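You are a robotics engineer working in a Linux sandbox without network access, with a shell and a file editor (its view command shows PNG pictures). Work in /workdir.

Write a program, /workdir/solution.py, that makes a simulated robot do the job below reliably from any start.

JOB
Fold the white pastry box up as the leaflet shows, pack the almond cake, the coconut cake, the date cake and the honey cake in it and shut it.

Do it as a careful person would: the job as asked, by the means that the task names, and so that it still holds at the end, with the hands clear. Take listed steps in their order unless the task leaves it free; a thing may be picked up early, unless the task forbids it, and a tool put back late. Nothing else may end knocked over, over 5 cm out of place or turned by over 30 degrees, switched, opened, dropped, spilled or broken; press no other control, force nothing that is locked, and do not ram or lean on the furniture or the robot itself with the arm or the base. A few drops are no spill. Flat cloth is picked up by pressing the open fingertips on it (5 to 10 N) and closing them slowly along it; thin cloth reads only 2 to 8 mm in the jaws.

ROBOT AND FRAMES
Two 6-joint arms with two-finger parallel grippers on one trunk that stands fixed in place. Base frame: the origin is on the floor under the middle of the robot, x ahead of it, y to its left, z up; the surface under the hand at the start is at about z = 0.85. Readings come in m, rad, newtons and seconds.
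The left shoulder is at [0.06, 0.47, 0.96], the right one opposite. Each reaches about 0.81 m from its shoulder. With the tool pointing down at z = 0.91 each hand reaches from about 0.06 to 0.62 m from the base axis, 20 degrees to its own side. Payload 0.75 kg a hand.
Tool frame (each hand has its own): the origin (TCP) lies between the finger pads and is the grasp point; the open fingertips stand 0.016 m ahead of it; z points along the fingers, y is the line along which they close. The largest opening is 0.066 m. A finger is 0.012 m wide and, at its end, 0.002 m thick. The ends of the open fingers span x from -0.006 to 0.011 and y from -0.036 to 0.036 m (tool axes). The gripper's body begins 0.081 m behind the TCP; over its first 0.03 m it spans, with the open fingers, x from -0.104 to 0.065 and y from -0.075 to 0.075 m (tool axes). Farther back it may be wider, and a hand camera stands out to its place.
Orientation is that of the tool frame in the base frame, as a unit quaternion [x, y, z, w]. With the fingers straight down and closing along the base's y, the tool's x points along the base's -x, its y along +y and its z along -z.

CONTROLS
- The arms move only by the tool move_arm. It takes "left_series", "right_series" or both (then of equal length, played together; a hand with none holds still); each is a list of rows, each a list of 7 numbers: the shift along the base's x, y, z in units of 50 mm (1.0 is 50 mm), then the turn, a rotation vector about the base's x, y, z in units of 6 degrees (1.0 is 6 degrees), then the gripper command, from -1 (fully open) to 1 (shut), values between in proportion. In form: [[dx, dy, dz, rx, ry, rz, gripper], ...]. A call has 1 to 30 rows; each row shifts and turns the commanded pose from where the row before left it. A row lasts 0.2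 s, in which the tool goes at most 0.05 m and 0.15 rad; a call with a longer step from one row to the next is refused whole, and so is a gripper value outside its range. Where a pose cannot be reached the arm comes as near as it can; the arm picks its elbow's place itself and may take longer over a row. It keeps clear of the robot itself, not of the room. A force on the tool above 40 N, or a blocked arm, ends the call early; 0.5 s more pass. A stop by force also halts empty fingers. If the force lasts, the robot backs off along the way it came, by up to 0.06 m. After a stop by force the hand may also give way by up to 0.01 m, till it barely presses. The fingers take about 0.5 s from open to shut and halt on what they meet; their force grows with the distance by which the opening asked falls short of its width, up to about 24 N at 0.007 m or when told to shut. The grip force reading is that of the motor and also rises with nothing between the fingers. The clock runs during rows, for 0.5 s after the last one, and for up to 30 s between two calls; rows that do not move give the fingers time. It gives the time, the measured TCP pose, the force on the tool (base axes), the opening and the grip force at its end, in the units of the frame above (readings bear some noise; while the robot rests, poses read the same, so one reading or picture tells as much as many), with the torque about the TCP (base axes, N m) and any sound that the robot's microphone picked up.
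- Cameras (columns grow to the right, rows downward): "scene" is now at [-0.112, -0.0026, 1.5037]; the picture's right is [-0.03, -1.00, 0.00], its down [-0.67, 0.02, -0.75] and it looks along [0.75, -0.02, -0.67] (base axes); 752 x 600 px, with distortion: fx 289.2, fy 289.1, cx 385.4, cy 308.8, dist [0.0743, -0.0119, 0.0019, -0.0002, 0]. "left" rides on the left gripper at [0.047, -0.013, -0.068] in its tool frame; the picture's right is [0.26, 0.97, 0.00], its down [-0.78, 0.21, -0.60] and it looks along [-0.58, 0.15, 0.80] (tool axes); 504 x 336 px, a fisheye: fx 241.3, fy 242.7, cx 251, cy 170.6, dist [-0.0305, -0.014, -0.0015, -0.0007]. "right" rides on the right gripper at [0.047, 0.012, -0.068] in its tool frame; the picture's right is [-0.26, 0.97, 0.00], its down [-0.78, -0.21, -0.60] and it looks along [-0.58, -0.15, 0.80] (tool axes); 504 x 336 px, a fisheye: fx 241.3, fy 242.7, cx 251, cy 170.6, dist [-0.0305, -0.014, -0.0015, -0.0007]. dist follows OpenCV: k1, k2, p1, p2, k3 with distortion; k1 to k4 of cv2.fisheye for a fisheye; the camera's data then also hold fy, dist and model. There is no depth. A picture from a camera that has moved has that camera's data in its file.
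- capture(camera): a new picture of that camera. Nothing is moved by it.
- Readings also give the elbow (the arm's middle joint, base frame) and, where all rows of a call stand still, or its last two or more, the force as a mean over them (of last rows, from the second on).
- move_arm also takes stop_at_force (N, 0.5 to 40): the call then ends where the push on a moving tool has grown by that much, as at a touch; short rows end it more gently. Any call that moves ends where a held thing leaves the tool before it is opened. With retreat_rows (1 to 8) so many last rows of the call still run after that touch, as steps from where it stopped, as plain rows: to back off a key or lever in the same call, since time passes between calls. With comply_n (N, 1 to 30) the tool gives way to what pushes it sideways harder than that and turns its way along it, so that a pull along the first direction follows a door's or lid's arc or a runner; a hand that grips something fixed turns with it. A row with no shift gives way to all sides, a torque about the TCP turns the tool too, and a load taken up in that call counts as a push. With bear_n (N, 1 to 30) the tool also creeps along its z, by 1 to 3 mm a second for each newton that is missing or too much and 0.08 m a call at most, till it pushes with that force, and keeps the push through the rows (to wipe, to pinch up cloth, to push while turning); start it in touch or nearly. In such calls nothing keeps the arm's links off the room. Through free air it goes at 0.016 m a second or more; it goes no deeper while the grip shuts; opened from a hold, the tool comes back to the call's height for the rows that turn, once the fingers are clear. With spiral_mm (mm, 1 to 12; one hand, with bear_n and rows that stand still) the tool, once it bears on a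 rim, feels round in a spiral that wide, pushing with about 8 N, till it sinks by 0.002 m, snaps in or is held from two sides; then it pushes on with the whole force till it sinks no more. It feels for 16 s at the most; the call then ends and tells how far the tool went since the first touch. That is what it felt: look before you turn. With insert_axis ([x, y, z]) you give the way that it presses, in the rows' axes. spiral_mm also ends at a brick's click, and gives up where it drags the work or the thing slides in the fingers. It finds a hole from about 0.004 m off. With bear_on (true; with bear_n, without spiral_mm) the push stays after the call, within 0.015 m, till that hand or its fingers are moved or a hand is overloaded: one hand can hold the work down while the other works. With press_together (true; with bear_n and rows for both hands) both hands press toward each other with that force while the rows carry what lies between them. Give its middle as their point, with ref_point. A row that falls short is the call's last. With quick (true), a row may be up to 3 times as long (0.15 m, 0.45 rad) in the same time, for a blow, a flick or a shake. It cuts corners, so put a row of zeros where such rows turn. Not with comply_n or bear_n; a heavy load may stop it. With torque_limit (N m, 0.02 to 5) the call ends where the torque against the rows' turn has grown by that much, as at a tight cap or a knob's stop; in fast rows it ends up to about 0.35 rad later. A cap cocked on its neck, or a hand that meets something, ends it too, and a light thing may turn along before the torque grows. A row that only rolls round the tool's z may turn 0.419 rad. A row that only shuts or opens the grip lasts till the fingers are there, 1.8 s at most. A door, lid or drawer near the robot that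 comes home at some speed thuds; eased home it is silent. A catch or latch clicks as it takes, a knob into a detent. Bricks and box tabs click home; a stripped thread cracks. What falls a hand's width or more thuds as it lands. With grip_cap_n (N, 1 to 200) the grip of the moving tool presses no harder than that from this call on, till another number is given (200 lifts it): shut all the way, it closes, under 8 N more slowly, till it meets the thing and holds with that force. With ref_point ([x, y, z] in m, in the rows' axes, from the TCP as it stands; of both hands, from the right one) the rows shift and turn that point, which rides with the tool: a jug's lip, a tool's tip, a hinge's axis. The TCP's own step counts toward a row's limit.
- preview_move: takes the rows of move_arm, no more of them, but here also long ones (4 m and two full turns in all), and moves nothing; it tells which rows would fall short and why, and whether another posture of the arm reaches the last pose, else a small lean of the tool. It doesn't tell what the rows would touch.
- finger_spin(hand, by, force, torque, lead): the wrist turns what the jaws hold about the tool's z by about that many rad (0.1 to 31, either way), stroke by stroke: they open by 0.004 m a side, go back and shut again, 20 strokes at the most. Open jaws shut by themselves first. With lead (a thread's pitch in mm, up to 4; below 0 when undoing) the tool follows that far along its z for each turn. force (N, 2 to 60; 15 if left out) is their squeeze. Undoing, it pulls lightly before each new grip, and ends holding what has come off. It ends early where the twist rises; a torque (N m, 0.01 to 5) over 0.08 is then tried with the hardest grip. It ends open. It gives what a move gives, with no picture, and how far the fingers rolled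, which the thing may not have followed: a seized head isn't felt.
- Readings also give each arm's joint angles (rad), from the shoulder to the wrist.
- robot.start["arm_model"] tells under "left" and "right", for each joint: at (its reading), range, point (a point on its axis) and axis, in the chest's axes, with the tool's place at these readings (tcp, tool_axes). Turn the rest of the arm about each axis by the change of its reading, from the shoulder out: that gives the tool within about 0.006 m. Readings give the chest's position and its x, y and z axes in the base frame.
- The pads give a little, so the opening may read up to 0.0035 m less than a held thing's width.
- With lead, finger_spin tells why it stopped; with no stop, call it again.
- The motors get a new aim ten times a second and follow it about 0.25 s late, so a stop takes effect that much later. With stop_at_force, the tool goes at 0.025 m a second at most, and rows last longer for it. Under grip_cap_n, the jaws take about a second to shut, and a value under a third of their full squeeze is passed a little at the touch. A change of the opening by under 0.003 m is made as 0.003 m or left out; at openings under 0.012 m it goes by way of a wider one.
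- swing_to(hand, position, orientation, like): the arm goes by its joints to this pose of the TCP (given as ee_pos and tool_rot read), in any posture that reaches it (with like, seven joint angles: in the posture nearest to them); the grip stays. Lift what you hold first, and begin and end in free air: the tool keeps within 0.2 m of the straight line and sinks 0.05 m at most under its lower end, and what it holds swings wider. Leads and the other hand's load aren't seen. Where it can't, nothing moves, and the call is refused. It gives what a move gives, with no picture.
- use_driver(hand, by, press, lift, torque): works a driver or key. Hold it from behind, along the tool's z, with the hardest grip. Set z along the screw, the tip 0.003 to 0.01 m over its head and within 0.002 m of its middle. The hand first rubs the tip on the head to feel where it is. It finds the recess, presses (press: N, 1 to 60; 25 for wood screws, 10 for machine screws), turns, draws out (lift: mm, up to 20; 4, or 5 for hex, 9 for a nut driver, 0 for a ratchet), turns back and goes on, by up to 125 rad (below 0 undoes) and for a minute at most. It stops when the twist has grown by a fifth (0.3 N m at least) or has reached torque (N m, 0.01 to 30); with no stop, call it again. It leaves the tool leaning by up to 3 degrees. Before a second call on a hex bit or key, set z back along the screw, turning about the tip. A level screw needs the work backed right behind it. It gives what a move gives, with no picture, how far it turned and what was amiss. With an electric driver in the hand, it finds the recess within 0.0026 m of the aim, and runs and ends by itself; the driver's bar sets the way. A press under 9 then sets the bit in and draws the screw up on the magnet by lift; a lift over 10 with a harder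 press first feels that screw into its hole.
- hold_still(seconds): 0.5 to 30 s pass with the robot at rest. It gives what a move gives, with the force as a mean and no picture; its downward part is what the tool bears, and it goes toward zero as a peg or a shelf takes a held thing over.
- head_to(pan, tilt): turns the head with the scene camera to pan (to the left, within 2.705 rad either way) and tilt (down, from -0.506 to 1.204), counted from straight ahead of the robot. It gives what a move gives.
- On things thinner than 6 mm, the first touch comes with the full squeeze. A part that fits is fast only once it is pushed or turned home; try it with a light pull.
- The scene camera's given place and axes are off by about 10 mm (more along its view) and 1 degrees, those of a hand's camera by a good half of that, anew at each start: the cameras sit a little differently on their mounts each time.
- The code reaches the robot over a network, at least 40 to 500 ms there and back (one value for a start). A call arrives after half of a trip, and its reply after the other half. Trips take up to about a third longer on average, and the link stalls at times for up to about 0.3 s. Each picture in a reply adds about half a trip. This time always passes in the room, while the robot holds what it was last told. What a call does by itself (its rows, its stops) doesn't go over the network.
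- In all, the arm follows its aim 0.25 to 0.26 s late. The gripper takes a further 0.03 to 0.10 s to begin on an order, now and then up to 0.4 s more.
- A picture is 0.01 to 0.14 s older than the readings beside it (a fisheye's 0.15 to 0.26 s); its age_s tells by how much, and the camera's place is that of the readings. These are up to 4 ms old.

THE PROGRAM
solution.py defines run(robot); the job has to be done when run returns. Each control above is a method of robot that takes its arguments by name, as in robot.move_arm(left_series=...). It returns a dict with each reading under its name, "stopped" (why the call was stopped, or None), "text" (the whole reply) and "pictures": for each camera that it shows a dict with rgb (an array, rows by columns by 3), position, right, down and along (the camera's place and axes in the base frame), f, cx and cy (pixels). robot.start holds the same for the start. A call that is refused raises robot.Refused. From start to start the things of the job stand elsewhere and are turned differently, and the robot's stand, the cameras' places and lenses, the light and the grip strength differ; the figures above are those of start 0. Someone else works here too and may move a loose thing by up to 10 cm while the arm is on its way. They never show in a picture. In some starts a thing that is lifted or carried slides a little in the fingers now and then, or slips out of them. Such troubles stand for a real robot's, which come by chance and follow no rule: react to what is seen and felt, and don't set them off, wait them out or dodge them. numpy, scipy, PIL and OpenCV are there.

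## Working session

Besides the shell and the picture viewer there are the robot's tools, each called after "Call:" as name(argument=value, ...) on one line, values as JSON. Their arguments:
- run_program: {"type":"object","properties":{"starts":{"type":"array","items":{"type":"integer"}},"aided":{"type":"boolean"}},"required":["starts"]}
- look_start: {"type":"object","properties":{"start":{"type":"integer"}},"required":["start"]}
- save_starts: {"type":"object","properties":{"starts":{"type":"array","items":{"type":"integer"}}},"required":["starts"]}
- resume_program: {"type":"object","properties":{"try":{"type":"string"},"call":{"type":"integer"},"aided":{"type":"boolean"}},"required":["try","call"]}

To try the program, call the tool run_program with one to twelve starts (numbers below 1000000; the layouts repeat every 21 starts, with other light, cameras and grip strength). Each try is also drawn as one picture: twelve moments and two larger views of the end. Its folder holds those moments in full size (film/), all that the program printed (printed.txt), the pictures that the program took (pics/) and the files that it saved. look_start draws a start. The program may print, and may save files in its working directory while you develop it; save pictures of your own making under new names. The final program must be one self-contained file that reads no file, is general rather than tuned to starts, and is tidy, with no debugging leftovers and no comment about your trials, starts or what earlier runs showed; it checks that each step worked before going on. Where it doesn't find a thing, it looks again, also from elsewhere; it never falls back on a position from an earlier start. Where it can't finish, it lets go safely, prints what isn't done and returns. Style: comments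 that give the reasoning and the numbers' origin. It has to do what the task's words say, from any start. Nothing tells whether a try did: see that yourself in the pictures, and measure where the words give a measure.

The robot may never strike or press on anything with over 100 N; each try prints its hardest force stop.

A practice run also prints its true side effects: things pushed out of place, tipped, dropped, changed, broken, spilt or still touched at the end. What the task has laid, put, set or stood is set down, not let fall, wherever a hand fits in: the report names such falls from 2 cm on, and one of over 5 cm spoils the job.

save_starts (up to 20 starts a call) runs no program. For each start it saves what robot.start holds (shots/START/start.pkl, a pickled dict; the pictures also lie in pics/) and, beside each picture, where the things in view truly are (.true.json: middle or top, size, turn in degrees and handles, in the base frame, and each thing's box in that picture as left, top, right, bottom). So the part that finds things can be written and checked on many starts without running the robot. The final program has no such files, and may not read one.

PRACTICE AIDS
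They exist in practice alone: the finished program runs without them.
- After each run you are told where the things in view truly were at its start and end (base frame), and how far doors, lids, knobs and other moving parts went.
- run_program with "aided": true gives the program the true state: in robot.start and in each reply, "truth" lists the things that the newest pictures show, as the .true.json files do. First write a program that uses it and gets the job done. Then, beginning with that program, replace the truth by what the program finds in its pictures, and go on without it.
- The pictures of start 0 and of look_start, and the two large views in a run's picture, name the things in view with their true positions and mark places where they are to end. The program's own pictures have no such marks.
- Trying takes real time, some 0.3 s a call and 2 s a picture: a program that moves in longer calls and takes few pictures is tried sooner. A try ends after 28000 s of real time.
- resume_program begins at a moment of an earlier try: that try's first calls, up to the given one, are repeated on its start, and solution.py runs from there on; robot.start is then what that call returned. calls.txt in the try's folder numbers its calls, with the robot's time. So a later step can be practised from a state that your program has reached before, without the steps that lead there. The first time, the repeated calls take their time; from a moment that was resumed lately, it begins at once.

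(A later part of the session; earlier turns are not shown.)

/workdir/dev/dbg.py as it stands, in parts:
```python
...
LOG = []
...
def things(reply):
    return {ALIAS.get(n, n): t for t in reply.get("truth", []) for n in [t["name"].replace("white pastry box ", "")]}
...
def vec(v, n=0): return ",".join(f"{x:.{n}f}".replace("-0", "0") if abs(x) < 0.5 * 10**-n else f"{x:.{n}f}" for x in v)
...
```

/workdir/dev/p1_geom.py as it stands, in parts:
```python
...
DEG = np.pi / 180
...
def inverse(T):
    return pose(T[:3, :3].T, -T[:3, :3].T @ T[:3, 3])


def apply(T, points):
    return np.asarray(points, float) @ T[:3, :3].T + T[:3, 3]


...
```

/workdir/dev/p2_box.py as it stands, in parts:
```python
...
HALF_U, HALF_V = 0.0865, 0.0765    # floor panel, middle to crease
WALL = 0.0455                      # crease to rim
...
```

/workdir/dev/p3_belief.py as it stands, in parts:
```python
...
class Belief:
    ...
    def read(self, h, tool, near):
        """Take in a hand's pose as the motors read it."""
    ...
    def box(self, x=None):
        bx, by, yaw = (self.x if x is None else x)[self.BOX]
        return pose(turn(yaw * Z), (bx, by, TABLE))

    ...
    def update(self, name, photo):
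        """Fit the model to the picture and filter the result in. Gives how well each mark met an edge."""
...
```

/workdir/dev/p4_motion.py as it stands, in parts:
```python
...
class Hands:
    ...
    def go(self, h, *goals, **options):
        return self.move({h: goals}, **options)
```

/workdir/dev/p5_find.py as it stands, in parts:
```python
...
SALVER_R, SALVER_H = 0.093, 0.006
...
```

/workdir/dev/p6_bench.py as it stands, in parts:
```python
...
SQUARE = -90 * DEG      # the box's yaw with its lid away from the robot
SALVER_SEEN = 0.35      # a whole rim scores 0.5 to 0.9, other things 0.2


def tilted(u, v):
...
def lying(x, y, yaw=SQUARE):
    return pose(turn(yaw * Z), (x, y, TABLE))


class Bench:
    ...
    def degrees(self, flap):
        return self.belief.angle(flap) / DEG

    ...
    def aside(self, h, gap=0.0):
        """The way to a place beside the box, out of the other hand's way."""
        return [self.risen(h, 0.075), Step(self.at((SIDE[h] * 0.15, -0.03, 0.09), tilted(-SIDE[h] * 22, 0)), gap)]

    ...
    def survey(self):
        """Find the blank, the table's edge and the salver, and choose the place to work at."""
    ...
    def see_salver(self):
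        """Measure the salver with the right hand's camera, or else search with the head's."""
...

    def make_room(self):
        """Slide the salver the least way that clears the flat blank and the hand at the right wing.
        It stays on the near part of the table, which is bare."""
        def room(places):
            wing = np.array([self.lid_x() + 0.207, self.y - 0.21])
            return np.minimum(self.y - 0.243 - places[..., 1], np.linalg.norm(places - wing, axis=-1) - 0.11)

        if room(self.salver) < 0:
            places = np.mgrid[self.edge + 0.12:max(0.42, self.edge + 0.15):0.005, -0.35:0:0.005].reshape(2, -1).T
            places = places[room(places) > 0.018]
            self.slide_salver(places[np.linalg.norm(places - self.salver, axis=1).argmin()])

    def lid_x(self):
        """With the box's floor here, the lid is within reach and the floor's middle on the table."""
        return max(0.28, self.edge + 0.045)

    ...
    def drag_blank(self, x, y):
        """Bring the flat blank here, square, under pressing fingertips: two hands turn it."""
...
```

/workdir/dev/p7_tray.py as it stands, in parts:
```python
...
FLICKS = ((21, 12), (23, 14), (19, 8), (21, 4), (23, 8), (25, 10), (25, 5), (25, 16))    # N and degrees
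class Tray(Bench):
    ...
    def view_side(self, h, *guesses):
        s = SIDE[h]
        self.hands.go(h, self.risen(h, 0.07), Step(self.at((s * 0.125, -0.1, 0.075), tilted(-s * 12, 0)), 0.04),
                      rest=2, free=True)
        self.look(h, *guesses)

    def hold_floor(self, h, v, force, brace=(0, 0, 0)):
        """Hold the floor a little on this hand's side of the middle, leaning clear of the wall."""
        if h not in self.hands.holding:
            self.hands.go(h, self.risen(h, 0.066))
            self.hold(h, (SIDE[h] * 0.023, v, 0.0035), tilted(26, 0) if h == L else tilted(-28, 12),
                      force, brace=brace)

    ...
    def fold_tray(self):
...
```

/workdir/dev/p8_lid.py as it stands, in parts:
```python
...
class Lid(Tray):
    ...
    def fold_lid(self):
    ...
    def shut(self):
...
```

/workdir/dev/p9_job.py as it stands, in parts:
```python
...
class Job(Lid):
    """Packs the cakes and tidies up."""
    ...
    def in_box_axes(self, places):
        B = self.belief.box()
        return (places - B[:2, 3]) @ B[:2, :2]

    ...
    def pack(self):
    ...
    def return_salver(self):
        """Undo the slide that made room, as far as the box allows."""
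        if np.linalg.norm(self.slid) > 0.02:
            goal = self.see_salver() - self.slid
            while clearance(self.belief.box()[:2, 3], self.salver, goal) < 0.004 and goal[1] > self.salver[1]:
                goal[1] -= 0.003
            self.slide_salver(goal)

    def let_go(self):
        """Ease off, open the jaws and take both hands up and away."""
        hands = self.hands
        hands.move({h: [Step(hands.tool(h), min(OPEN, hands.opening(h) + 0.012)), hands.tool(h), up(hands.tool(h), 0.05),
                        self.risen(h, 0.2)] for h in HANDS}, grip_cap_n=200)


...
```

View /workdir/v/a.png

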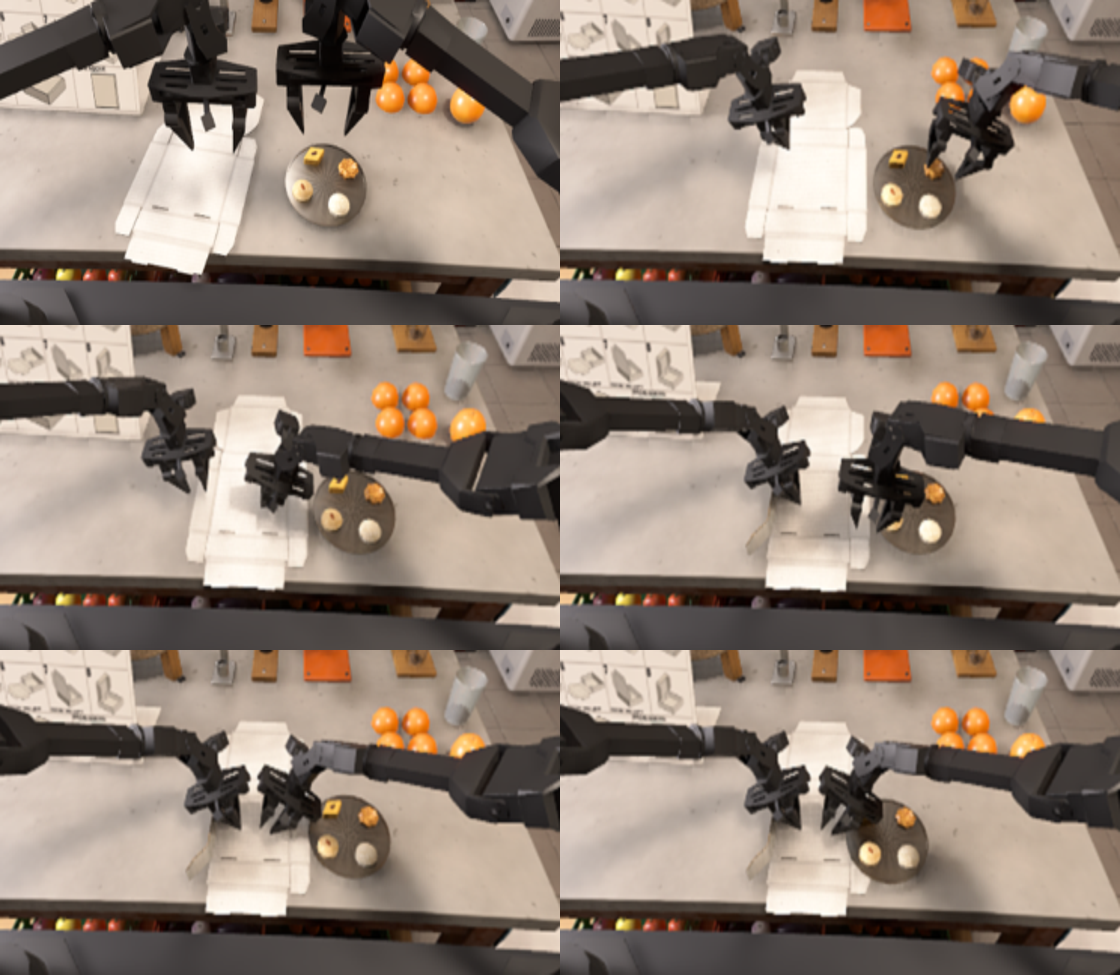

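```bash
cd /workdir && sed -n 1,110p dev/p7_tray.py; grep -n "SALVER_R\b" dev/p[1-5]_*.py | head -4; cat dev/mk.sh; cat dev/dbg.py | head -70
```

```text
# ---------------------------------------------------------------- the leaflet's steps 2 to 6
# A crease springs back by 13 degrees and about 0.4 of the rest, so each fold is overbent:
# to stand at 90 degrees, a wall has to be laid nearly flat on the floor for some seconds.

FRONT_REACH = 0.0955    # from the front crease to the flat inner wall's edge
FLICKS = ((21, 12), (23, 14), (19, 8), (21, 4), (23, 8), (25, 10), (25, 5), (25, 16))    # N and degrees


class Tray(Bench):
    """Folds the lower part of the box."""

    def view_side(self, h, *guesses):
        s = SIDE[h]
        self.hands.go(h, self.risen(h, 0.07), Step(self.at((s * 0.125, -0.1, 0.075), tilted(-s * 12, 0)), 0.04),
                      rest=2, free=True)
        self.look(h, *guesses)

    def hold_floor(self, h, v, force, brace=(0, 0, 0)):
        """Hold the floor a little on this hand's side of the middle, leaning clear of the wall."""
        if h not in self.hands.holding:
            self.hands.go(h, self.risen(h, 0.066))
            self.hold(h, (SIDE[h] * 0.023, v, 0.0035), tilted(26, 0) if h == L else tilted(-28, 12),
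                      force, brace=brace)

    def flick(self, h, pad, force, tilt, angles):
        """Lift a flat side: no finger gets under card that lies on the table, but a pad pressed
        against its cut edge takes it up by friction."""
        hands, outward = self.hands, self.along(SIDE[h] * X)
        hands.go(h, pad(WALL + 0.008, 0, tilt, lift=0.03), pad(WALL + 0.008, 0, tilt, lift=0.006),
                 pad(WALL + 0.007, 0, tilt, down=6), pad(WALL + 0.007, 0, tilt, down=9),
                 pad(WALL + 0.002, 0, tilt, out=-4, down=8), pad(WALL, 0, tilt, out=-0.8 * force, down=6), rest=1)
        # Far out, the arm is so stiff that 3 mm cost half of the force: go by where the edge is felt.
        self.belief.x[self.belief.BOX] += np.clip(hands.stray(h) @ outward, -0.006, 0.003) * outward
        hands.go(h, pad(WALL, 0, tilt, out=-force, down=5), pad(WALL, 0, tilt, out=-force),
                 *[pad(WALL - ramp(a, (15, 70), (0, 0.012)), a, ramp(a, (0, 30, 100), (tilt, 14, 35)),
                       out=-ramp(a, (30, 70), (force, 0)), over=ramp(a, (0, 14), (0, 0.25 * force))) for a in angles],
                 stride=0.05, swing=0.15)

    def raise_side(self, h):
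        hands, s, side = self.hands, SIDE[h], h + " side"
        pad = self.pad((s * HALF_U, 0), s * X, -s)

        def state(wall, ears):
            return {side: wall, h + " front ear": ears, h + " back ear": ears}

        self.view_side(h)
        for force, tilt in FLICKS:
            self.hold_floor(OTHER[h], 0.0, 25, brace=5 * s * X)
            angle = self.degrees(side)
            if angle < 25:
                if angle < 6:    # a first lift leaves the rim in the air, so that the second cannot slip
                    self.flick(h, pad, force, tilt, (7, 18, 32))
                    if hands.stray(h)[2] < -0.008:    # the joints' friction holds a far hand back
                        hands.trim(h, (0, 0, 1))
                        hands.go(h, hands.arm[h].last)
                        hands.untrim(h)
                    hands.go(h, pad(WALL + 0.012, 27, 12))
                self.flick(h, pad, force, 10, (7, 18, 30, 40, 50, 60, 70))
            else:
                hands.go(h, pad(0.075, 45, 30), pad(0.07, angle - 22, 30), pad(0.034, angle - 22, 30),
                         *[pad(0.034, a, 30, over=4) for a in np.arange(angle, 75, 12)])
            # The creases give way slowly at the last, so the force comes on by degrees.
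            hands.go(h, *[pad(0.0335, a, ramp(a, (70, 100), (25, 35)), 0.028, over=4.5) for a in (84, 100, 116, 132)],
                     *[pad(0.035, a, 35, 0.028, over=ramp(a, (143, 165, 173), (7, 13, 20)))
                       for a in (143, 150, 155, 159, 162, 165, 167, 169, 171, 173)], rest=11, stride=0.05, swing=0.15)
            hands.go(h, pad(0.035, 150, 35), pad(0.035, 125, 35), pad(0.04, 100, 35), pad(0.07, 80, 35))
            self.belief.doubt(0.003, 1.5, 1)
            # The ears lag behind as the wall goes down, and stay bent outward.
            self.view_side(h, state((88, 5), (-38, 10)), state((4, 5), (0, 3)), state((68, 10), (-12, 15)),
                           state((30, 14), (0, 6)))
            if self.degrees(side) > 82:
                return
        raise Trouble(f"the {side} does not stand")

    def fold_ear(self, h, end):
        """One finger sweeps the ear round the wall's end; then the jaws press it flat on the wall."""
        hands, s, e, ear = self.hands, SIDE[h], 1 if end == "back" else -1, f"{h} {end} ear"
        lean, last_tilt = {L: (0, 12), R: (20, 15) if end == "back" else (8, 12)}[h]
        radius = 0.039 if end == "back" else 0.043    # the ears are 52 and 59 mm long

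        def finger(point, gap, tilt, wall=None):
            ct, st = cos_sin(tilt)
            inward, z = -s * X * ct + Z * st, -s * X * st - Z * ct + np.tan(lean * DEG) * Y
            side = self.panels(**{h + " side": wall} if wall else {})[h + " side"]
            return Step(self.at(apply(side, point) - inward * gap / 2, z, s * inward), gap)

        def sweep(a, lift=0.0):
            (ca, sa), r = cos_sin(a), radius - ramp(a, (30, 90), (0, 0.003))
            point = s * (HALF_U + ramp(a, (30, 110), (0.018, 0.024)) + lift), e * (EAR_V + r * ca), r * sa
            return finger(point, ramp(a, (10, 65), (0, 0.055)), ramp(a, (30, 100), (30, last_tilt)))

        for _ in range(3):
            first = min(-25, self.degrees(ear) - 24)
            shut = finger((s * (HALF_U + 0.024), e * (EAR_V - 0.03), 0.003), 0, last_tilt, 94)
            hands.go(h, sweep(first, 0.055), sweep(first), *map(sweep, np.arange(first + 20, 0, 20)),
                     *map(sweep, (12, 30, 48, 66, 84, 105, 130)), Step(blend(sweep(130).T, shut.T, 0.5), 0.03), shut, rest=2)
            both = hands.opening(h) > 0.004    # the wall alone reads 2 mm, with the ear 6 or more
            hands.go(h, Step(shut.T, 0.04), sweep(130), sweep(100, 0.01), sweep(80, 0.055))
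            self.belief.doubt(0.002, 1, 3)
            if both:
                self.belief.assume_angles({ear: (90, 5)})
                return
            self.view_side(h, {ear: (10, 15)}, {ear: (-30, 12)}, {ear: (55, 15)}, {ear: (90, 6)})
        raise Trouble(f"the {ear} does not fold")

    def fold_ears(self, h):
        hands, s = self.hands, SIDE[h]
        self.hold_floor(OTHER[h], 0.035, 20)
dev/p5_find.py:5:SALVER_R, SALVER_H = 0.093, 0.006
dev/p5_find.py:70:    score, x, y = plan.best(plan.slide(*circle(SALVER_R, 150)))
#!/bin/bash
cd /workdir; cat dev/p[0-9]_*.py dev/dbg.py "$@" > solution.py; python3 -m py_compile solution.py; date


import pickle, os, sys, time
LOG = []
OUT = open('out.txt', 'w')
FAKE = os.getcwd() == "/tmp"
ALIAS = {"front wall": "front", "wall top": "top", "inner wall": "inner", "back wall": "back", "lid flap": "tuck", "left lid wing": "left wing", "right lid wing": "right wing"}
def things(reply):
    return {ALIAS.get(n, n): t for t in reply.get("truth", []) for n in [t["name"].replace("white pastry box ", "")]}
def short(n): return ''.join(w[0] for w in n.split()) if ' ' in n else n[:2]
SHOWN = {}
def brief(reply):
    t = things(reply); b = t.get("white pastry box"); now = {}
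    if b: now["box"] = f"{round(b['centre'][0] * 1000)},{round(b['centre'][1] * 1000)},{b['yaw']:.0f}" + (f"/t{b['tilt']}" if b['tilt'] else "")
    for n, v in sorted(t.items()):
        if "now" in v: now[short(n)] = f"{v['now']:.0f}".replace("-0", "0")
        elif "cake" in n or "salver" in n: now[n[:3]] = ",".join(str(round(c * 1000)) for c in v["centre"]) + (f"/t{v['tilt']}" if v.get('tilt', 0) > 4 else "")
    s = " ".join(f"{k}={v}" for k, v in now.items() if SHOWN.get(k, "0") != v); SHOWN.update(now)
    return s
class Spy:
    def __init__(self, robot):
        self.robot, self.start, self.n, self.Refused = robot, robot.start, 0, robot.Refused
    def __getattr__(self, name):
        def call(**kw):
            r = getattr(self.robot, name)(**kw)
            self.n += 1
            LOG.append((self.n, name, kw, {k: v for k, v in r.items() if k != "pictures"}))
            return r
        return call
def vec(v, n=0): return ",".join(f"{x:.{n}f}".replace("-0", "0") if abs(x) < 0.5 * 10**-n else f"{x:.{n}f}" for x in v)
def note(*a): print(*a, file=OUT, flush=True)
def caller():
    f = sys._getframe(2); names = []
    while f and f.f_code.co_name not in ("work", "run", "stage"):
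        if f.f_code.co_name not in ("go", "move", "play", "_look", "_play", "<listcomp>"): names.append(f"{f.f_code.co_name}:{f.f_lineno}" if not names else f.f_code.co_name)
        f = f.f_back
    return names[0] if names else "?"
def flatten(o):
    if type(o).__module__ not in ("builtins", "numpy") and type(o).__name__ in globals() and hasattr(o, "__dict__"):
        return ("OBJ", type(o).__name__, {k: flatten(v) for k, v in o.__dict__.items() if k != "robot"})
    if type(o) is dict: return {k: flatten(v) for k, v in o.items() if k != "pictures"}
    if type(o) is list: return [flatten(v) for v in o]
    return o
def inflate(o):
    if type(o) is tuple and len(o) == 3 and isinstance(o[0], str) and o[0] == "OBJ":
        c = globals()[o[1]]; x = c.__new__(c); x.__dict__.update({k: inflate(v) for k, v in o[2].items()}); return x
    if type(o) is dict: return {k: inflate(v) for k, v in o.items()}
    if type(o) is list: return [inflate(v) for v in o]
    return o
def save(job, name):
    n = job.hands.robot.n
    pickle.dump((n, flatten(job)), open(f"at_{n}_{name}.pkl", "wb")); note(f"== {name} call {n}")
def restore(robot, path, cls):
    n, job = pickle.load(open(path, "rb"))
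    job = inflate(job); job.__class__ = cls; H = job.hands; H.robot = robot; robot.n = n; job.belief = H.belief
    if not hasattr(job.belief, 'loose'): job.belief.loose = np.ones(len(FLAPS), bool)
    for h in HANDS: H.arm[h].belief, H.arm[h].chain = H.belief, H.belief.chain[h]
    if FAKE: robot.robot.cmd = {h: H.arm[h].sent for h in HANDS}
    return job
def start_number():
    return int(os.environ.get("START") or os.getcwd().split("start")[-1].split("_")[0])

_real_play = Hands.play
def _play(self, steps, rest, options):
    if FAKE:
        tr = {h: [Step(self.aim(h), self.arm[h].gap)] + steps.get(h, []) for h in HANDS}
        n = max(map(len, tr.values())); pick = lambda h, i: tr[h][min(i, len(tr[h]) - 1)]
        d, i = min((clear.between(pick("left", i).T, pick("left", i).gap, pick("right", i).T, pick("right", i).gap), i) for i in range(1, n))
        if d[0] < 0.02: print(f"call {self.robot.n + 1} {caller()}: row {i}/{n - 1} hands {d[0] * 1000:.0f} mm L {d[1]} R {d[2]}")
        for h in steps:
```

```bash
cd /workdir && grep -n "make_room\|slide_salver\|self.slid\|drag_blank\|see_salver\|self\.y\b" dev/p[7-9]_*.py; sed -n '/^def run/,$p' dev/p9_job.py; grep -n "def " dev/p9_job.py
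```

```text
dev/p7_tray.py:140:            self.place(self.edge + HALF_V + FRONT_REACH - overhang, self.y, 0.007)
dev/p7_tray.py:272:        self.drag_blank(0.37, self.y)
dev/p8_lid.py:34:        self.carry_wall(self.lid_x(), self.y, 14)
dev/p8_lid.py:166:            self.place(self.edge + 0.068, self.y)
dev/p9_job.py:233:        box = np.array([self.packing_x(), self.y])
dev/p9_job.py:234:        while box[1] < 0.13 and clearance(box, self.salver, self.salver - self.slid) < 0:
dev/p9_job.py:238:        self.see_salver()
dev/p9_job.py:247:        if np.linalg.norm(self.slid) > 0.02:
dev/p9_job.py:248:            goal = self.see_salver() - self.slid
dev/p9_job.py:251:            self.slide_salver(goal)
dev/p9_job.py:262:    steps = [("find the box and the salver", job.survey), ("make room on the table", job.make_room),
def run(robot):
    job = Job(robot)
    steps = [("find the box and the salver", job.survey), ("make room on the table", job.make_room),
             ("fold the tray", job.fold_tray), ("fold the lid", job.fold_lid), ("pack the cakes", job.pack),
             ("shut the box", job.shut), ("slide the salver back", job.return_salver), ("take the hands away", job.let_go)]
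    for k, (_, step) in enumerate(steps):
        try:
            step()
        except (Trouble, robot.Refused) as reason:
            print(f"Stopped: {reason}. Not done: {'; '.join(name for name, _ in steps[k:])}.")
            with contextlib.suppress(Trouble, robot.Refused):
                job.let_go()
            return
    print("The box is folded, packed and shut.")
18:def clearance(box, start, end):
24:def distance(spots, others):
32:    def __init__(self, robot):
38:    def in_box_axes(self, places):
42:    def off_box(self, places):
46:    def foot(self, place):
51:    def on_floor(self, spot):
54:    def free_slot(self):
60:    def loose_cakes(self):
63:        def allowed(places):
78:    def grip_for(self, cake, put, others):
81:        def grip(spin):
84:        def merit(spin):
97:    def sight(self, h, cake, grip, kinds):
103:    def take_cake(self, h, cake, grip):
116:    def close_on(self, h, cake, T):
129:    def holds(self, h, cake):
132:    def over_wall(self, cake, put):
138:    def put_cake(self, h, cake, put, via=()):
158:    def finger_room(self, T, gap):
165:    def grip_in_box(self, cake, slot):
178:    def recover(self, cake, slot):
181:        def allowed(places):
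202:    def watch_box(self):
207:    def pack_one(self):
232:    def pack(self):
245:    def return_salver(self):
253:    def let_go(self):
260:def run(robot):
```

```bash
cd /workdir && sed -n 262,290p dev/p7_tray.py; sed -n 1,75p dev/p8_lid.py; sed -n 15,24p dev/p9_job.py; sed -n 230,259p dev/p9_job.py; sed -n '70,200p' dev/dbg.py | cut -c1-230; cat dev/w10.py | head -30
```

```text
            for presses, across in enumerate((-0.0695, -0.071, -0.068, None)):
                if not self.view_front():
                    break
                if presses and hands.clicks >= (2 if across else 1):    # two clicks may sound as one
                    return
                if across:
                    self.press_tabs(across)
        raise Trouble("the front wall's tabs do not click into their slots")

    def fold_tray(self):
        self.drag_blank(0.37, self.y)
        for h in HANDS:
            self.hands.go(OTHER[h], *self.aside(OTHER[h]))
            self.raise_side(h)
        for h in (R, L):
            self.fold_ears(h)
            if h == R:
                self.hands.move({L: [self.risen(L, 0.066), self.at((-0.11, 0.06, 0.09), tilted(25, 0))],
                                 R: [Step(self.at((0.1, 0.03, 0.09), tilted(-25, 0)), 0.0)]}, rest=2, free=True)
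                self.look(L)
        self.fold_front()
        self.belief.lock({"front": 89.5, "top": 86.5, "inner": 93,
                          **{f"{h} {flap}": 89.7 for h in HANDS for flap in ("side", "front ear", "back ear")}})


# ---------------------------------------------------------------- the leaflet's steps 7 to 9

WING_V = 0.207    # the middle of a wing's straight edge


class Lid(Tray):
    """Folds the lid and shuts it."""

    def astride(self, u, near, far, lean, push=(0, 0, 0)):
        """The left hand's fingertips at two places (v, w) of the box's cross-section at u."""
        near, far = np.array([u, *near]), np.array([u, *far])
        line = unit(far - near)
        T = self.at((near + far) / 2, np.cross(line, X) + np.tan(lean * DEG) * X, line)
        return Step(T, np.linalg.norm(far - near), self.along(push))

    def hook(self, point, pitch, depth, gap, lean, push=(0, 0, 0)):
        """The left hand with its far finger behind `point`, the tip `depth` below it."""
        c, s = cos_sin(pitch)
        far = point[1:] + depth * np.array([s, -c])
        return self.astride(point[0], far - gap * np.array([c, s]), far, lean, push)

    def prop_lid(self):
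        """Swing the tray up about the lid's crease while the lid is held flat. The lid then stands
        off the table by 15 degrees, and a finger gets under each wing."""
        hands = self.hands

        def grip(angle):
            swung = about(np.array([0, LID_V, CARD / 2]), -X, angle * DEG)
            return self.at(apply(swung, (-HALF_U, -0.015, 0.026)), tilted(0, 14 - 0.55 * angle))

        self.take_wall(14)
        self.carry_wall(self.lid_x(), self.y, 14)
        self.hold(R, (0.025, 0.19, 0.004), tilted(-35, 14), 17)
        # A pull away from the crease keeps the back wall straight, so that the lid's crease takes the bend.
        hands.go(L, *[Step(grip(a), push=1.5 * Z + self.along(3 * np.r_[0, cos_sin(170 - a)]))
                      for a in np.linspace(8, 57, 6)], rest=3)
        hands.go(L, *map(grip, (44, 32, 20)))
        hands.move({L: [*map(grip, (14, 7, 0, 0)), Step(grip(0), 0.035), grip(0), up(grip(0), 0.06)],
                    R: [up(hands.aim(R), rise) for rise in (0.012, 0.035, 0.08)]})
        self.belief.doubt(0.004, 2, 1)
        self.view_wing(L, {"lid": (15, 4)}, {"lid": (4, 4)})

    def view_wing(self, h, *guesses):
        hands, s = self.hands, SIDE[h]
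        away = self.at((0.13, 0.14, 0.1), tilted(-30, 10)) if h == L else self.at((-0.1, 0.16, 0.1), tilted(22, 0))
        hands.move({h: [self.risen(h, 0.095), Step(self.at((s * 0.125, 0.115, 0.1), tilted(-s * 20, 5)), 0.05)],
                    OTHER[h]: [self.risen(OTHER[h], 0.1), Step(away, 0.0)]}, rest=2, free=True)
        self.look(h, *guesses)

    def fold_wing(self, h):
        """A finger slips under the wing, the other hand pins the lid down, and the finger lays the wing
        flat on it for some seconds, so that it stays a little past upright and enters the box freely."""
        hands, s, wing = self.hands, SIDE[h], h + " wing"
        pad = self.pad((s * LID_U, WING_V), s * X, -s, 10 if h == R else 0)

        def sweep(a):
            return pad(ramp(a, (14, 38), (0.0225, 0.028)), a, ramp(a, (14, 38, 60, 80, 130), (48, 32, 24, 24, 36)),
                       ramp(a, (30, 110), (0.064, 0.028)), over=5)

        self.view_wing(h)
        for _ in range(4):
            if self.degrees("lid") < 9.5:
                self.prop_lid()
                self.view_wing(h)
            hands.go(h, pad(0.057, 0, 48, 0.064, 0.07), pad(0.057, 0, 48, 0.064, 0.008), rest=2, free=True)
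            self.look(h)
            hands.trim(h, (0, 0, 1))
            hands.go(h, pad(0.027, 0, 48, 0.064, 0.004))    # 10 mm under it; deeper, it would shove the box
            hands.untrim(h)
            if h == L:
                self.hold(R, (0.012, 0.19, 0.004), tilted(-35, 16), 21, brace=-3 * X)
            else:
                self.hold(L, (-0.02, 0.195, 0.0035), tilted(18, 0), 21, brace=3 * X)
FINGER_CORNERS = np.array([(-0.001, 0.002, 0.016), (0.009, 0.002, 0.016), (-0.014, 0.018, -0.021), (0.016, 0.018, -0.021)])


def clearance(box, start, end):
    """The gap between the shut box, standing square at `box`, and the salver on a straight way."""
    way = np.linspace(start, end, 20)
    return np.linalg.norm(np.maximum(np.abs(way - box) - (HALF_V, HALF_U) - CARD, 0), axis=1).min() - SALVER_R


def distance(spots, others):
        return slot is not None

    def pack(self):
        box = np.array([self.packing_x(), self.y])
        while box[1] < 0.13 and clearance(box, self.salver, self.salver - self.slid) < 0:
            box[1] += 0.005    # leave room for the salver to go back
        self.place(*box)
        self.watch_box()
        self.see_salver()
        while self.wanted:
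            self.misses = 0 if self.pack_one() else self.misses + 1
            if self.misses > 7:
                raise Trouble("a cake does not stay in the fingers")
        self.hands.go(R, Step(self.at((0.1, -0.05, 0.11), tilted(-25, 10)), 0.0), grip_cap_n=200)

    def return_salver(self):
        """Undo the slide that made room, as far as the box allows."""
        if np.linalg.norm(self.slid) > 0.02:
            goal = self.see_salver() - self.slid
            while clearance(self.belief.box()[:2, 3], self.salver, goal) < 0.004 and goal[1] > self.salver[1]:
                goal[1] -= 0.003
            self.slide_salver(goal)

    def let_go(self):
        """Ease off, open the jaws and take both hands up and away."""
        hands = self.hands
        hands.move({h: [Step(hands.tool(h), min(OPEN, hands.opening(h) + 0.012)), hands.tool(h), up(hands.tool(h), 0.05),
                        self.risen(h, 0.2)] for h in HANDS}, grip_cap_n=200)


        for h in steps:
            m = max(np.arccos(min(1, -s.T[2, 2])) / DEG for s in steps[h]); LEANS[caller().split(":")[0], h] = max(m, LEANS.get((caller().split(":")[0], h), 0))
    aims = {h: steps[h][-1].T for h in steps}
    out = _real_play(self, steps, rest, options)
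    B = inverse(self.belief.box()); s = f"[{self.robot.n} {self.reply['time']:.0f}s] {caller()}"
    for h in steps:
        tip = apply(B, self.tip(h))
        s += f" {h[0].upper()} {vec(tip * 1000)} off {vec((tip - apply(B @ aims[h], TIP)) * 1000)} F {vec(B[:3, :3] @ self.force(h))} op {self.opening(h) * 1000:.1f}"
    note(s, "|", brief(self.reply), self.reply.get("heard") or "", ("STOP " + out[0][8:75]) if out[0] else "")
    return out
Hands.play = _play
LEANS = {}
if FAKE:
    sys.path.insert(0, "/workdir/dev"); import clear

CHEAT = False
_real_see = Belief.see
def _see(self, name, photo, guesses=({},)):
    if FAKE:
        self.assume_angles(guesses[0]); self.P[self.BOX, self.BOX] = np.eye(3) * 1e-6
        return 0.9
    n = LOG[-1][0] if LOG else 0; before = (self.x.copy(), self.P.copy()); t0 = time.process_time()
    pickle.dump((flatten(self), name, guesses, LOG[-1][3].get("truth") if LOG else None), open(f"see_{n}.pkl", "wb"))
    share = _real_see(self, name, photo, guesses)
    t = things(LOG[-1][3]) if LOG else {}; b = t.get("white pastry box"); s = ""
    if b: s = "err " + vec(np.r_[(self.x[self.BOX][:2] - b["centre"][:2]) * 1000, wrap(self.x[self.BOX][2] - b["yaw"] * DEG) / DEG])
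    else: s = "box " + vec(self.x[self.BOX] * (1000, 1000, 1 / DEG))
    for f in FLAPS:
        e = self.angle(f) / DEG
        if f in t:
            if abs(e - t[f]["now"]) > 3: s += f" {short(f)} {e:.0f}/{t[f]['now']:.0f}"
            if CHEAT and share >= SEEN and abs(e - t[f]["now"]) > (25 if f in ("top", "inner") else 14): self.assume_angles({f: (t[f]["now"], 3)}); s += "!!"
        elif not t and any(f in g for g in guesses): s += f" {short(f)} {e:.0f}"
    note(f"  ({n}) see {name} {share:.2f} {time.process_time() - t0:.1f}s {s}")
    return share
Belief.see = _see

def stage(cls, *names):
    for name in names:
        def wrapped(self, *a, _f=getattr(cls, name), _n=name, **k):
            if not FAKE: save(self, "_".join([_n] + [x for x in a if isinstance(x, str)]))
            return _f(self, *a, **k)
        setattr(cls, name, wrapped)
if FAKE:
    _real_opening = Hands.opening
    def _opening(self, h):
        f = sys._getframe(1).f_code.co_name
        if f == "fold_ear": return 0.006
        if f in ("take_wall", "crease_front", "raise_lid", "bend_tuck"): return 0.002
        if f == "holds": return 0.04
        return _real_opening(self, h)
    Hands.opening = _opening
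    fit_mount = lambda photo, mount, *a: mount
    _real_salver = find_salver
    def find_salver(photo, camera, *a):
        job = sys._getframe(1).f_locals["self"]
        return (0.9, job.salver) if hasattr(job, "salver") else _real_salver(photo, camera)
    def find_cake(photo, camera, near, radius, kinds, allowed=None):
        job = sys._getframe(1).f_locals["self"]
        if radius < 0.03: return sys._getframe(1).f_locals['cake']
        yaw = float(os.environ.get("YAW", 37 * start_number())); a = (yaw + 90 * len(kinds)) * DEG
        return Cake(0.9, job.salver + 0.059 * np.array([np.cos(a), np.sin(a)]), None if len(kinds) > 1 else yaw * DEG)
    _grip_for = Job.grip_for
    def grip_for(self, cake, put, others):
        T = _grip_for(self, cake, put, others); f = cake.place + np.outer((1, -1), T[:2, 1]) * (cake.width + SPARE) / 2
        lean = np.linalg.norm(difference(self.hands.arm[R].leaned(up(T, 0.09)), T)[3:]) / DEG
        if os.environ.get("GRIPS"): print(f"{cake.kind[0]} spin {difference(T, put)[5] / DEG:.0f} r {distance(f, self.salver).max() * 1000:.0f} lean {lean:.0f}", end="; ")
        return T
    Job.grip_for = grip_for
    Lid.view_shut = lambda self, f=Lid.view_shut: 0 * f(self)
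    _real_press = Tray.press_tabs
    def _press(self, a): _real_press(self, a); self.hands.clicks = 2
    Tray.press_tabs = _press
if not FAKE:
    _find_cake, _find_salver = find_cake, find_salver
    def nearest(place, word):
        c = [(np.linalg.norm(place - t["centre"][:2]), n, t) for n, t in (things(LOG[-1][3]) if LOG else {}).items() if n.endswith(word)]
        if not c: return vec(place * 1000)
        _, n, t = min(c, key=lambda v: v[0]); return f"{n[:4]} err {vec((place - t['centre'][:2]) * 1000)}" + (f" yaw {t['yaw']}" if n[:4] == "date" else "")
    def find_cake(photo, camera, *a):
        c = _find_cake(photo, camera, *a); pickle.dump((camera, a[:3]), open(f"cake_{LOG[-1][0]}.pkl", "wb"))
        note(f"  ({LOG[-1][0]}) cake {c.score:.2f} {'' if c.yaw is None else round(c.yaw / DEG)} {nearest(c.place, ' cake')}"); return c
    def find_salver(photo, camera, *a):
        s, p = _find_salver(photo, camera, *a); note(f"  salver {s:.2f} {nearest(p, 'salver')}"); return s, p
    _view_shut = Lid.view_shut
    def view_shut(self):
        a = _view_shut(self); note(f"  ajar {a:.1f}"); return a
    Lid.view_shut = view_shut
def run(robot):
    robot = Spy(robot)
    try: work(robot)
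    except Trouble as e:
        note("TROUBLE", e); print("TROUBLE", e, caller() if FAKE else "")
        if FAKE: raise
    finally:
        pickle.dump(LOG, open("log.pkl", "wb"))
        if FAKE and os.environ.get("LEANS"): print({f"{k[0]} {k[1][0]}": round(v) for k, v in LEANS.items() if v > 38})
import glob
def work(robot):
    job = restore(robot, sorted(glob.glob(f"/workdir/runs/0[567]*_start{start_number()}/at_*_pack.pkl"))[-1], Job); job.packed = []; hands = job.hands
    job.watch_box(); job.see_salver(); cakes = job.loose_cakes(0)
    put = hands.arm[R].leaned(holding(job.at((0, 0, 0), tilted(-27, 0), -Y), job.on_floor(SLOTS[0])))
    for k, cake in enumerate(cakes):
        spin = job.spin_for(put, cake, [c for c in cakes if c is not cake])
        grip = lambda place: holding(pose(turn(spin * Z)) @ put, job.foot(place))
        hands.go(R, Step(up(grip(cake.place), 0.09), OPEN), up(grip(cake.place) @ pose(p=-0.054 * Z), 0.015), rest=2, free=True)
        photo = hands.photo(R); seen = find_cake(photo, job.belief.camera(R, photo.pic), cake.place, 0.018, [cake.kind])
        for off, stride, force in [(0, 0.001, 2), (0, 0.001, 2), (0, 0.0015, 2), (0.024, 0.001, 2.5), (-0.024, 0.001, 2.5)]:
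            T = grip(seen.place) @ pose(p=off * Y)
            hands.go(R, Step(up(T, 0.04), cake.width + SPARE), up(T, 0.026)); f0 = hands.force(R)
            stop = hands.go(R, up(T, 0.008), stride=stride, stop_at_force=force); f1 = hands.force(R)
            note(f"G {cake.kind} off {off} stride {stride} lim {force} F0 {vec(f0, 1)} F1 {vec(f1, 1)} tip {hands.tip(R)[2] * 1000 - 850:.1f} {stop}")
            hands.go(R, up(T, 0.04))
        hands.go(R, up(T, 0.09))
    job.view_table(job.salver); job.let_go()
```

```bash
cd /workdir && cat > dev/g1.py <<'E'
def work(robot):
    job = Job(robot); job.survey(); job.make_room(); job.drag_blank(0.37, job.y)
    job.hands.go(L, *job.aside(L)); job.view_side(R)
    seen = {}
    for _, _, _, r in LOG: seen.update(things(r))
    b, s = seen["white pastry box"], seen["cake salver"]
    B = inverse(lying(*b["centre"][:2], b["yaw"] * DEG))
    print("true uv", vec(apply(B, np.array(s["centre"]))[:2] * 1000), "believed", vec(job.in_box_axes(job.salver[None])[0][:2] * 1000), "y", round(job.y, 3), "box", b["centre"], b["yaw"], "salver", s["centre"])
E
sed -n 36,45p dev/p9_job.py; bash dev/mk.sh dev/g1.py
```

```text
        self.misses = 0                           # attempts that failed since a cake was packed

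    def in_box_axes(self, places):
        B = self.belief.box()
        return (places - B[:2, 3]) @ B[:2, :2]

    def off_box(self, places):
        """How far places lie outside the box."""
        return (np.abs(self.in_box_axes(places)) - (HALF_U, HALF_V)).max(-1)

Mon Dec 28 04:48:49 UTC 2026
```

Call:
run_program(starts=[111], aided=true)

```text
start 111: the program ran to its end; ended at 24 s after 16 calls; force stops 0; side effects: cake salver was pushed out of place; picture: runs/087_start111/film.png
truly, at the start (base frame, m): white pastry box middle [0.364, 0.218, 0.851], turned -98.0 degrees; almond cake middle [0.342, -0.038, 0.864], turned -154.0 degrees; white pastry box inside top [0.366, 0.218, 0.853], turned -98.0 degrees; coconut cake middle [0.314, -0.117, 0.864], turned 116.0 degrees; date cake middle [0.421, -0.065, 0.863], turned 116.0 degrees; honey cake middle [0.394, -0.145, 0.863], turned -154.0 degrees; white pastry box right front ear middle [0.247, 0.125, 0.851], turned to -0.0 degrees (shut 90.0, open 0.0); white pastry box right side middle [0.348, 0.11, 0.851], turned to 0.0 degrees (shut 90.0, open 0.0); white pastry box front wall middle [0.266, 0.232, 0.851], turned to -0.0 degrees (shut 90.0, open 0.0); white pastry box wall top middle [0.24, 0.236, 0.851], turned to -0.0 degrees (shut 90.0, open 0.0); cake salver middle [0.368, -0.091, 0.853], turned 161.0 degrees; white pastry box inner wall middle [0.215, 0.24, 0.851], turned to -0.0 degrees (shut 90.0, open 0.0); white pastry box right back ear middle [0.445, 0.095, 0.851], turned to 0.0 degrees (shut 90.0, open 0.0); white pastry box back wall middle [0.462, 0.203, 0.851], turned to -0.0 degrees (shut 90.0, open 0.0); white pastry box left front ear middle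 [0.279, 0.341, 0.851], turned to 0.0 degrees (shut 90.0, open 0.0); white pastry box left side middle [0.38, 0.326, 0.851], turned to 0.0 degrees (shut 90.0, open 0.0)
truly, at the end (base frame, m): white pastry box middle [0.378, 0.082, 0.851], turned -89.0 degrees; almond cake middle [0.334, -0.101, 0.864], turned -149.0 degrees; white pastry box inside top [0.38, 0.082, 0.853], turned -89.0 degrees; coconut cake middle [0.314, -0.182, 0.864], turned 121.0 degrees; date cake middle [0.415, -0.121, 0.863], turned 121.0 degrees; honey cake middle [0.395, -0.203, 0.863], turned -149.0 degrees; white pastry box right front ear middle [0.278, -0.028, 0.852], turned to 0.1 degrees (shut 90.0, open 0.0); white pastry box left side middle [0.377, 0.191, 0.852], turned to 0.5 degrees (shut 90.0, open 0.0); white pastry box left front ear middle [0.276, 0.19, 0.852], turned to 0.1 degrees (shut 90.0, open 0.0); white pastry box right side middle [0.379, -0.027, 0.852], turned to 0.4 degrees (shut 90.0, open 0.0); white pastry box front wall middle [0.279, 0.081, 0.852], turned to 0.2 degrees (shut 90.0, open 0.0); white pastry box wall top middle [0.253, 0.081, 0.852], turned to 0.0 degrees (shut 90.0, open 0.0); white pastry box inner wall middle [0.228, 0.081, 0.852], turned to 0.0 degrees (shut 90.0, open 0.0); cake salver middle [0.365, -0.153, 0.853], turned 166.0 degrees; white pastry box left back ear middle [0.476, 0.192, 0.852], turned to 0.4 degrees (shut 90.0, open 0.0); white pastry box right back ear middle [0.478, -0.026, 0.852], turned to 0.3 degrees (shut 90.0, open 0.0)
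truly, parts that move: white pastry box right front ear turns from 90 (shut) to 0 (open) degrees: -0 at the start, -0 to 0.1 on the way, 0.1 at the end; white pastry box right side turns from 90 (shut) to 0 (open) degrees: 0 at the start, 0 to 0.4 on the way, 0.4 at the end; white pastry box front wall turns from 90 (shut) to 0 (open) degrees: -0 at the start, -0 to 0.2 on the way, 0.2 at the end; white pastry box wall top turns from 90 (shut) to 0 (open) degrees: -0 at the start, -0 to -0 on the way, 0 at the end; white pastry box inner wall turns from 90 (shut) to 0 (open) degrees: -0 at the start, -0 to -0 on the way, 0 at the end; white pastry box right back ear turns from 90 (shut) to 0 (open) degrees: 0 at the start, 0 to 0.3 on the way, 0.3 at the end; white pastry box back wall turns from 90 (shut) to 0 (open) degrees: -0 at the start, -0 to -0 on the way, 0 at the end; white pastry box left front ear turns from 90 (shut) to 0 (open) degrees: 0 at the start, 0 to 0.1 on the way, 0.1 at the end
true uv 235,-17 believed 238,-13 y 0.1 box [0.378, 0.082, 0.851] -89.0 salver [0.365, -0.153, 0.853]
```

```bash
cd /workdir && cat runs/087_start111/out.txt | cut -c1-220
```

```text
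  (0) see scene 0.71 0.1s box 372,217,-99
[1 3s] survey:1083 L -5,-41,106 off -2,0,-4 F 3,4,1 op 68.3 R 226,-33,115 off -2,1,-5 F -1,0,2 op 68.3 | box=364,218,-98 alm=342,-38,864 cak=368,-91,853 coc=314,-117,864 dat=421,-65,863 hon=394,-145,863  
  (2) see left 0.85 0.2s err 1,3,-1
  (3) see right 0.79 0.2s err 2,0,0
  salver 0.75 cake err 4,-1
[4 7s] view_table:1100 R 346,5,149 off 3,2,-1 F -5,3,1 op 68.3 |   
  salver 0.74 cake err 3,1
[6 9s] slide_salver:1129 R 308,45,2 off 4,-4,-2 F -1,1,6 op 0.0 |   
[7 11s] slide_salver:1130 R 392,56,3 off 1,-4,-1 F -6,4,2 op 0.0 | alm=334,-101,864 cak=365,-153,853 coc=314,-182,864 dat=415,-121,863 hon=396,-203,863  
[8 12s] slide_salver:1132 R 394,54,45 off 2,-2,1 F 1,1,-3 op 0.0 | hon=395,-203,863  
[9 14s] view_table:1100 R 430,9,152 off 1,1,2 F 0,-1,-3 op 68.3 |   
  salver 0.73 cake err 5,-2
[11 16s] drag_blank:1195 L -18,-1,35 off 2,2,2 F 0,2,2 op 0.0 R 412,23,94 off 0,0,4 F -1,1,1 op 68.3 |   
[12 20s] drag_blank:1196 L 96,19,88 off -2,0,0 F 1,0,-3 op 0.0 | box=378,82,-89  
  (13) see left 0.85 0.1s err -2,2,-1
[14 22s] ? L -150,-29,90 off 0,1,0 F 3,5,0 op 0.0 |   
[15 24s] view_side:1275 R 120,-103,77 off -5,-3,2 F 6,-3,-1 op 40.4 |   
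  (16) see right 0.73 0.1s err 1,2,0
```

```bash
cd /workdir && grep -nE "^(HALF_U|WALL|CARD|LID_U)" dev/p2_box.py; python3 - <<'E'
import re
def sub(path, a, b):
    s = open(path).read(); assert s.count(a) == 1, (path, a, s.count(a)); open(path, 'w').write(s.replace(a, b))
sub('dev/p6_bench.py', '''SALVER_SEEN = 0.35      # a whole rim scores 0.5 to 0.9, other things 0.2
''', '''SALVER_SEEN = 0.35      # a whole rim scores 0.5 to 0.9, other things 0.2
BARE = 0.02             # the table that a fingertip needs beside the blank: 14 mm, and 6 for errors
''')
sub('dev/p6_bench.py', '''    def make_room(self):
        """Slide the salver the least way that clears the flat blank and the hand at the right wing.
        It stays on the near part of the table, which is bare."""
        def room(places):
            wing = np.array([self.lid_x() + 0.207, self.y - 0.21])
            return np.minimum(self.y - 0.243 - places[..., 1], np.linalg.norm(places - wing, axis=-1) - 0.11)
''', '''    def make_room(self, y):
        """Slide the salver the least way that clears the flat blank, lying at y, and the hand at the
        right wing. It stays on the near part of the table, where nothing else stands."""
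        def room(places):
            wing = np.array([self.lid_x() + 0.207, self.y - 0.21])
            return np.minimum(y - HALF_U - WALL - BARE - SALVER_R - places[..., 1],
                              np.linalg.norm(places - wing, axis=-1) - 0.11)
''')
sub('dev/p7_tray.py', '''    def flick(self, h, pad, force, tilt, angles):
''', '''    def clear_side(self):
        """A finger that came down on the salver's rim would drag it onto the blank. Both lie only
        near their places, or may have been moved, so measure the gap and widen it if need be."""
        B = self.belief.box()
        if np.linalg.norm(self.see_salver() - apply(B, (HALF_U + WALL, 0, 0))[:2]) < SALVER_R + BARE:
            self.make_room(B[1, 3])

    def flick(self, h, pad, force, tilt, angles):
''')
sub('dev/p7_tray.py', '''        self.view_side(h)
        for force, tilt in FLICKS:
            self.hold_floor(''', '''        for force, tilt in FLICKS:
            if self.degrees(side) < 25:
                if h == R:
                    self.clear_side()
                self.view_side(h)
            self.hold_floor(''')
sub('dev/p7_tray.py', '''        self.drag_blank(0.37, self.y)
''', '''        self.make_room(self.y)
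        self.drag_blank(0.37, self.y)
''')
sub('dev/p9_job.py', '''    steps = [("find the box and the salver", job.survey), ("make room on the table", job.make_room),
             ("fold the tray", job.fold_tray), ("fold the lid", job.fold_lid), ("pack the cakes", job.pack),
             ("shut the box", job.shut), ("slide the salver back", job.return_salver), ("take the hands away", job.let_go)]
''', '''    steps = [("find the box and the salver", job.survey), ("fold the tray", job.fold_tray),
             ("fold the lid", job.fold_lid), ("pack the cakes", job.pack), ("shut the box", job.shut),
             ("slide the salver back", job.return_salver), ("take the hands away", job.let_go)]
''')
E
cat dev/dry.sh; grep -ln "make_room" dev/*.py; cat dev/w1.py; sed -n '/^class Hands/,/^# ------------------------/p' dev/p4_motion.py | sed -n 1,150p
```

```text
7:CARD = 0.0028                      # thickness; the creases lie in the middle of it
8:HALF_U, HALF_V = 0.0865, 0.0765    # floor panel, middle to crease
9:WALL = 0.0455                      # crease to rim
11:LID_U, LID_V, TUCK_V = 0.0826, 0.1222, 0.265
#!/bin/bash
# dry.sh layout...
for k in "$@"; do echo "-- $k"; START=$k python3 /workdir/dev/fake.py $k 2>&1 | grep -v '^ *[~^]*$' | grep -v "^  File.*\(fake\|in move\|in go\|in joints\|in run\|play\|in line\|in leaned\|wrapped\)" | grep -v "^    " | cut -c1-250 | tail -${N:-16}; done
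dev/g1.py
dev/p6_bench.py
dev/p7_tray.py
dev/w1.py
dev/w2.py

stage(Tray, "make_room", "drag_blank", "raise_side", "fold_ears", "crease_front", "roll_front")
def work(robot):
    job = Tray(robot); job.survey(); note("salver", vec(job.salver * 1000), "edge", round(job.edge * 1000), "y", round(job.y * 1000))
    job.make_room(); job.fold_tray(); save(job, "tray")
    job.hands.photo("scene")
class Hands:
    """Moves the hands to true poses (as the belief has them) and takes the pictures."""

    def __init__(self, robot):
        self.robot = robot
        self.belief = Belief(robot.start)
        self.note(robot.start)
        self.settled, self.clicks, self.holding = True, 0, {}
        self.arm = {h: Arm(h, self.belief) for h in HANDS}

    def note(self, reply):
        self.reply = reply
        for h in HANDS:
            self.belief.read(h, read_pose(reply, h), np.array(reply[h + "_joint angles"])[[0, 1, 3, 4, 5, 6]])
        return reply

    def tool(self, h):
        return self.belief.tool(h)

    def tip(self, h):
        return apply(self.tool(h), TIP)

    def aim(self, h):
        return self.tool(h) if self.arm[h].last is None else self.arm[h].last.T

    def stray(self, h):
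        """How far the fingertips are from where they were last aimed."""
        return self.tip(h) - apply(self.aim(h), TIP)

    def force(self, h):
        return np.array(self.reply.get(h + "_mean force", self.reply[h + "_ft_force"]))

    def opening(self, h):
        return self.reply[h + "_opening"] * JAW

    def trim(self, h, axes=(1, 1, 0)):
        """Under load the hand strays from its aim: lead the next rows by most of that."""
        self.arm[h].bias = self.arm[h].bias - 0.8 * np.array(axes) * self.stray(h)

    def untrim(self, h):
        self.arm[h].bias = np.zeros(3)

    def photo(self, name):
        if not self.settled:    # a picture is up to 0.26 s old, and the arm follows 0.25 s late
            self.note(self.robot.hold_still(seconds=0.5))
            self.settled = True
        pic = self.robot.capture(camera=name)["pictures"][name]
        if name in HANDS:    # the hand may have crept since its last reading
            self.belief.read(name, given_pose(pic) @ inverse(self.belief.given_mount[name]), self.belief.q[name])
        return Photo(pic)

    def move(self, goals, stride=0.038, swing=0.12, rest=0, free=False, carrying=False, **options):
        """Go through the goals ({hand: poses or steps}); `free` says that the hands end in free air.
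        Gives the reason of a stop, or None."""
        for h in goals:
            self.holding.pop(h, None)
        steps = {h: self.arm[h].line(goals[h], stride, swing) for h in goals}
        for _ in range(3):
            for h, hold in self.holding.items():
                if self.arm[h].last is None or not np.allclose(self.arm[h].last.push, hold.push):
                    steps[h] = self.arm[h].line([hold], stride, swing)
            stopped, steps = self.play(steps, rest, options)
            holders = [h for h in self.holding if stopped and h + " hand" in stopped]
            for h in holders:
                self.holding[h].push *= 0.8
            # Card that bends away between the jaws is taken for a dropped thing. That, and a
            # holding hand's overload, are no reason to leave the working hand halfway.
            if not (holders or stopped and "left the tool" in stopped and not carrying):
                break
        self.settled = rest >= 2 and not stopped
        for h in goals:
            if free and not stopped:
                self.arm[h].learn()
        return stopped

    def play(self, steps, rest, options):
        """Send the steps. Gives the reason of a stop and the steps that it left undone."""
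        joints = {h: self.arm[h].joints(steps[h]) for h in steps}
        series, owners = {}, {}
        for h in steps:
            series[h], owners[h] = self.arm[h].rows(steps[h], joints[h])
        n = max(map(len, series.values())) + rest
        for h in series:
            series[h] += [[0.0] * 6 + series[h][-1][6:]] * (n - len(series[h]))
        for i in range(0, n, 30):
            reply = self.note(self.robot.move_arm(**{h + "_series": series[h][i:i + 30] for h in series}, **options))
            self.clicks += str(reply.get("heard")).count("click")
            if reply["stopped"]:
                row = re.search(r"row (\d+)", reply["stopped"])
                row = i + int(row[1]) - 1 if row else i
                for h in HANDS:
                    self.arm[h].rebase(0.7, 0.006)    # a stop sets the command anew
                return reply["stopped"], {h: steps[h][owners[h][min(row, len(owners[h]) - 1)]:] for h in steps}
        return None, {}

    def go(self, h, *goals, **options):
        return self.move({h: goals}, **options)
```

```bash
cd /workdir && cat > dev/g2.py <<'E'
def work(robot):
    job = Job(robot); job.survey(); job.fold_tray(); job.fold_lid(); job.pack(); job.shut(); job.return_salver(); job.let_go(); print("done")
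E
bash dev/mk.sh dev/g2.py && N=5 bash dev/dry.sh 6 4 9 2
```

```text
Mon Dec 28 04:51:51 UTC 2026
-- 6
call 169 fold_wing:1633: row 4/4 hands 19 mm L bar R bar
call 179 raise_lid:1663: row 10/10 hands 19 mm L bar R bar
call 186 bend_tuck:1702: row 10/10 hands 19 mm L motor R bar
done
end: call 275 time 517
-- 4
call 165 fold_wing:1633: row 4/4 hands 19 mm L bar R bar
call 175 raise_lid:1663: row 10/10 hands 19 mm L bar R bar
call 182 bend_tuck:1702: row 10/10 hands 19 mm L motor R bar
done
end: call 271 time 520
-- 9
call 155 fold_wing:1633: row 4/4 hands 19 mm L bar R bar
call 165 raise_lid:1663: row 10/10 hands 19 mm L bar R bar
call 172 bend_tuck:1702: row 10/10 hands 19 mm L motor R bar
done
end: call 254 time 495
-- 2
call 166 raise_lid:1663: row 10/10 hands 19 mm L bar R bar
call 173 bend_tuck:1702: row 10/10 hands 19 mm L motor R bar
call 246  right limit 28 q5 12 jump 27
done
end: call 262 time 502
```

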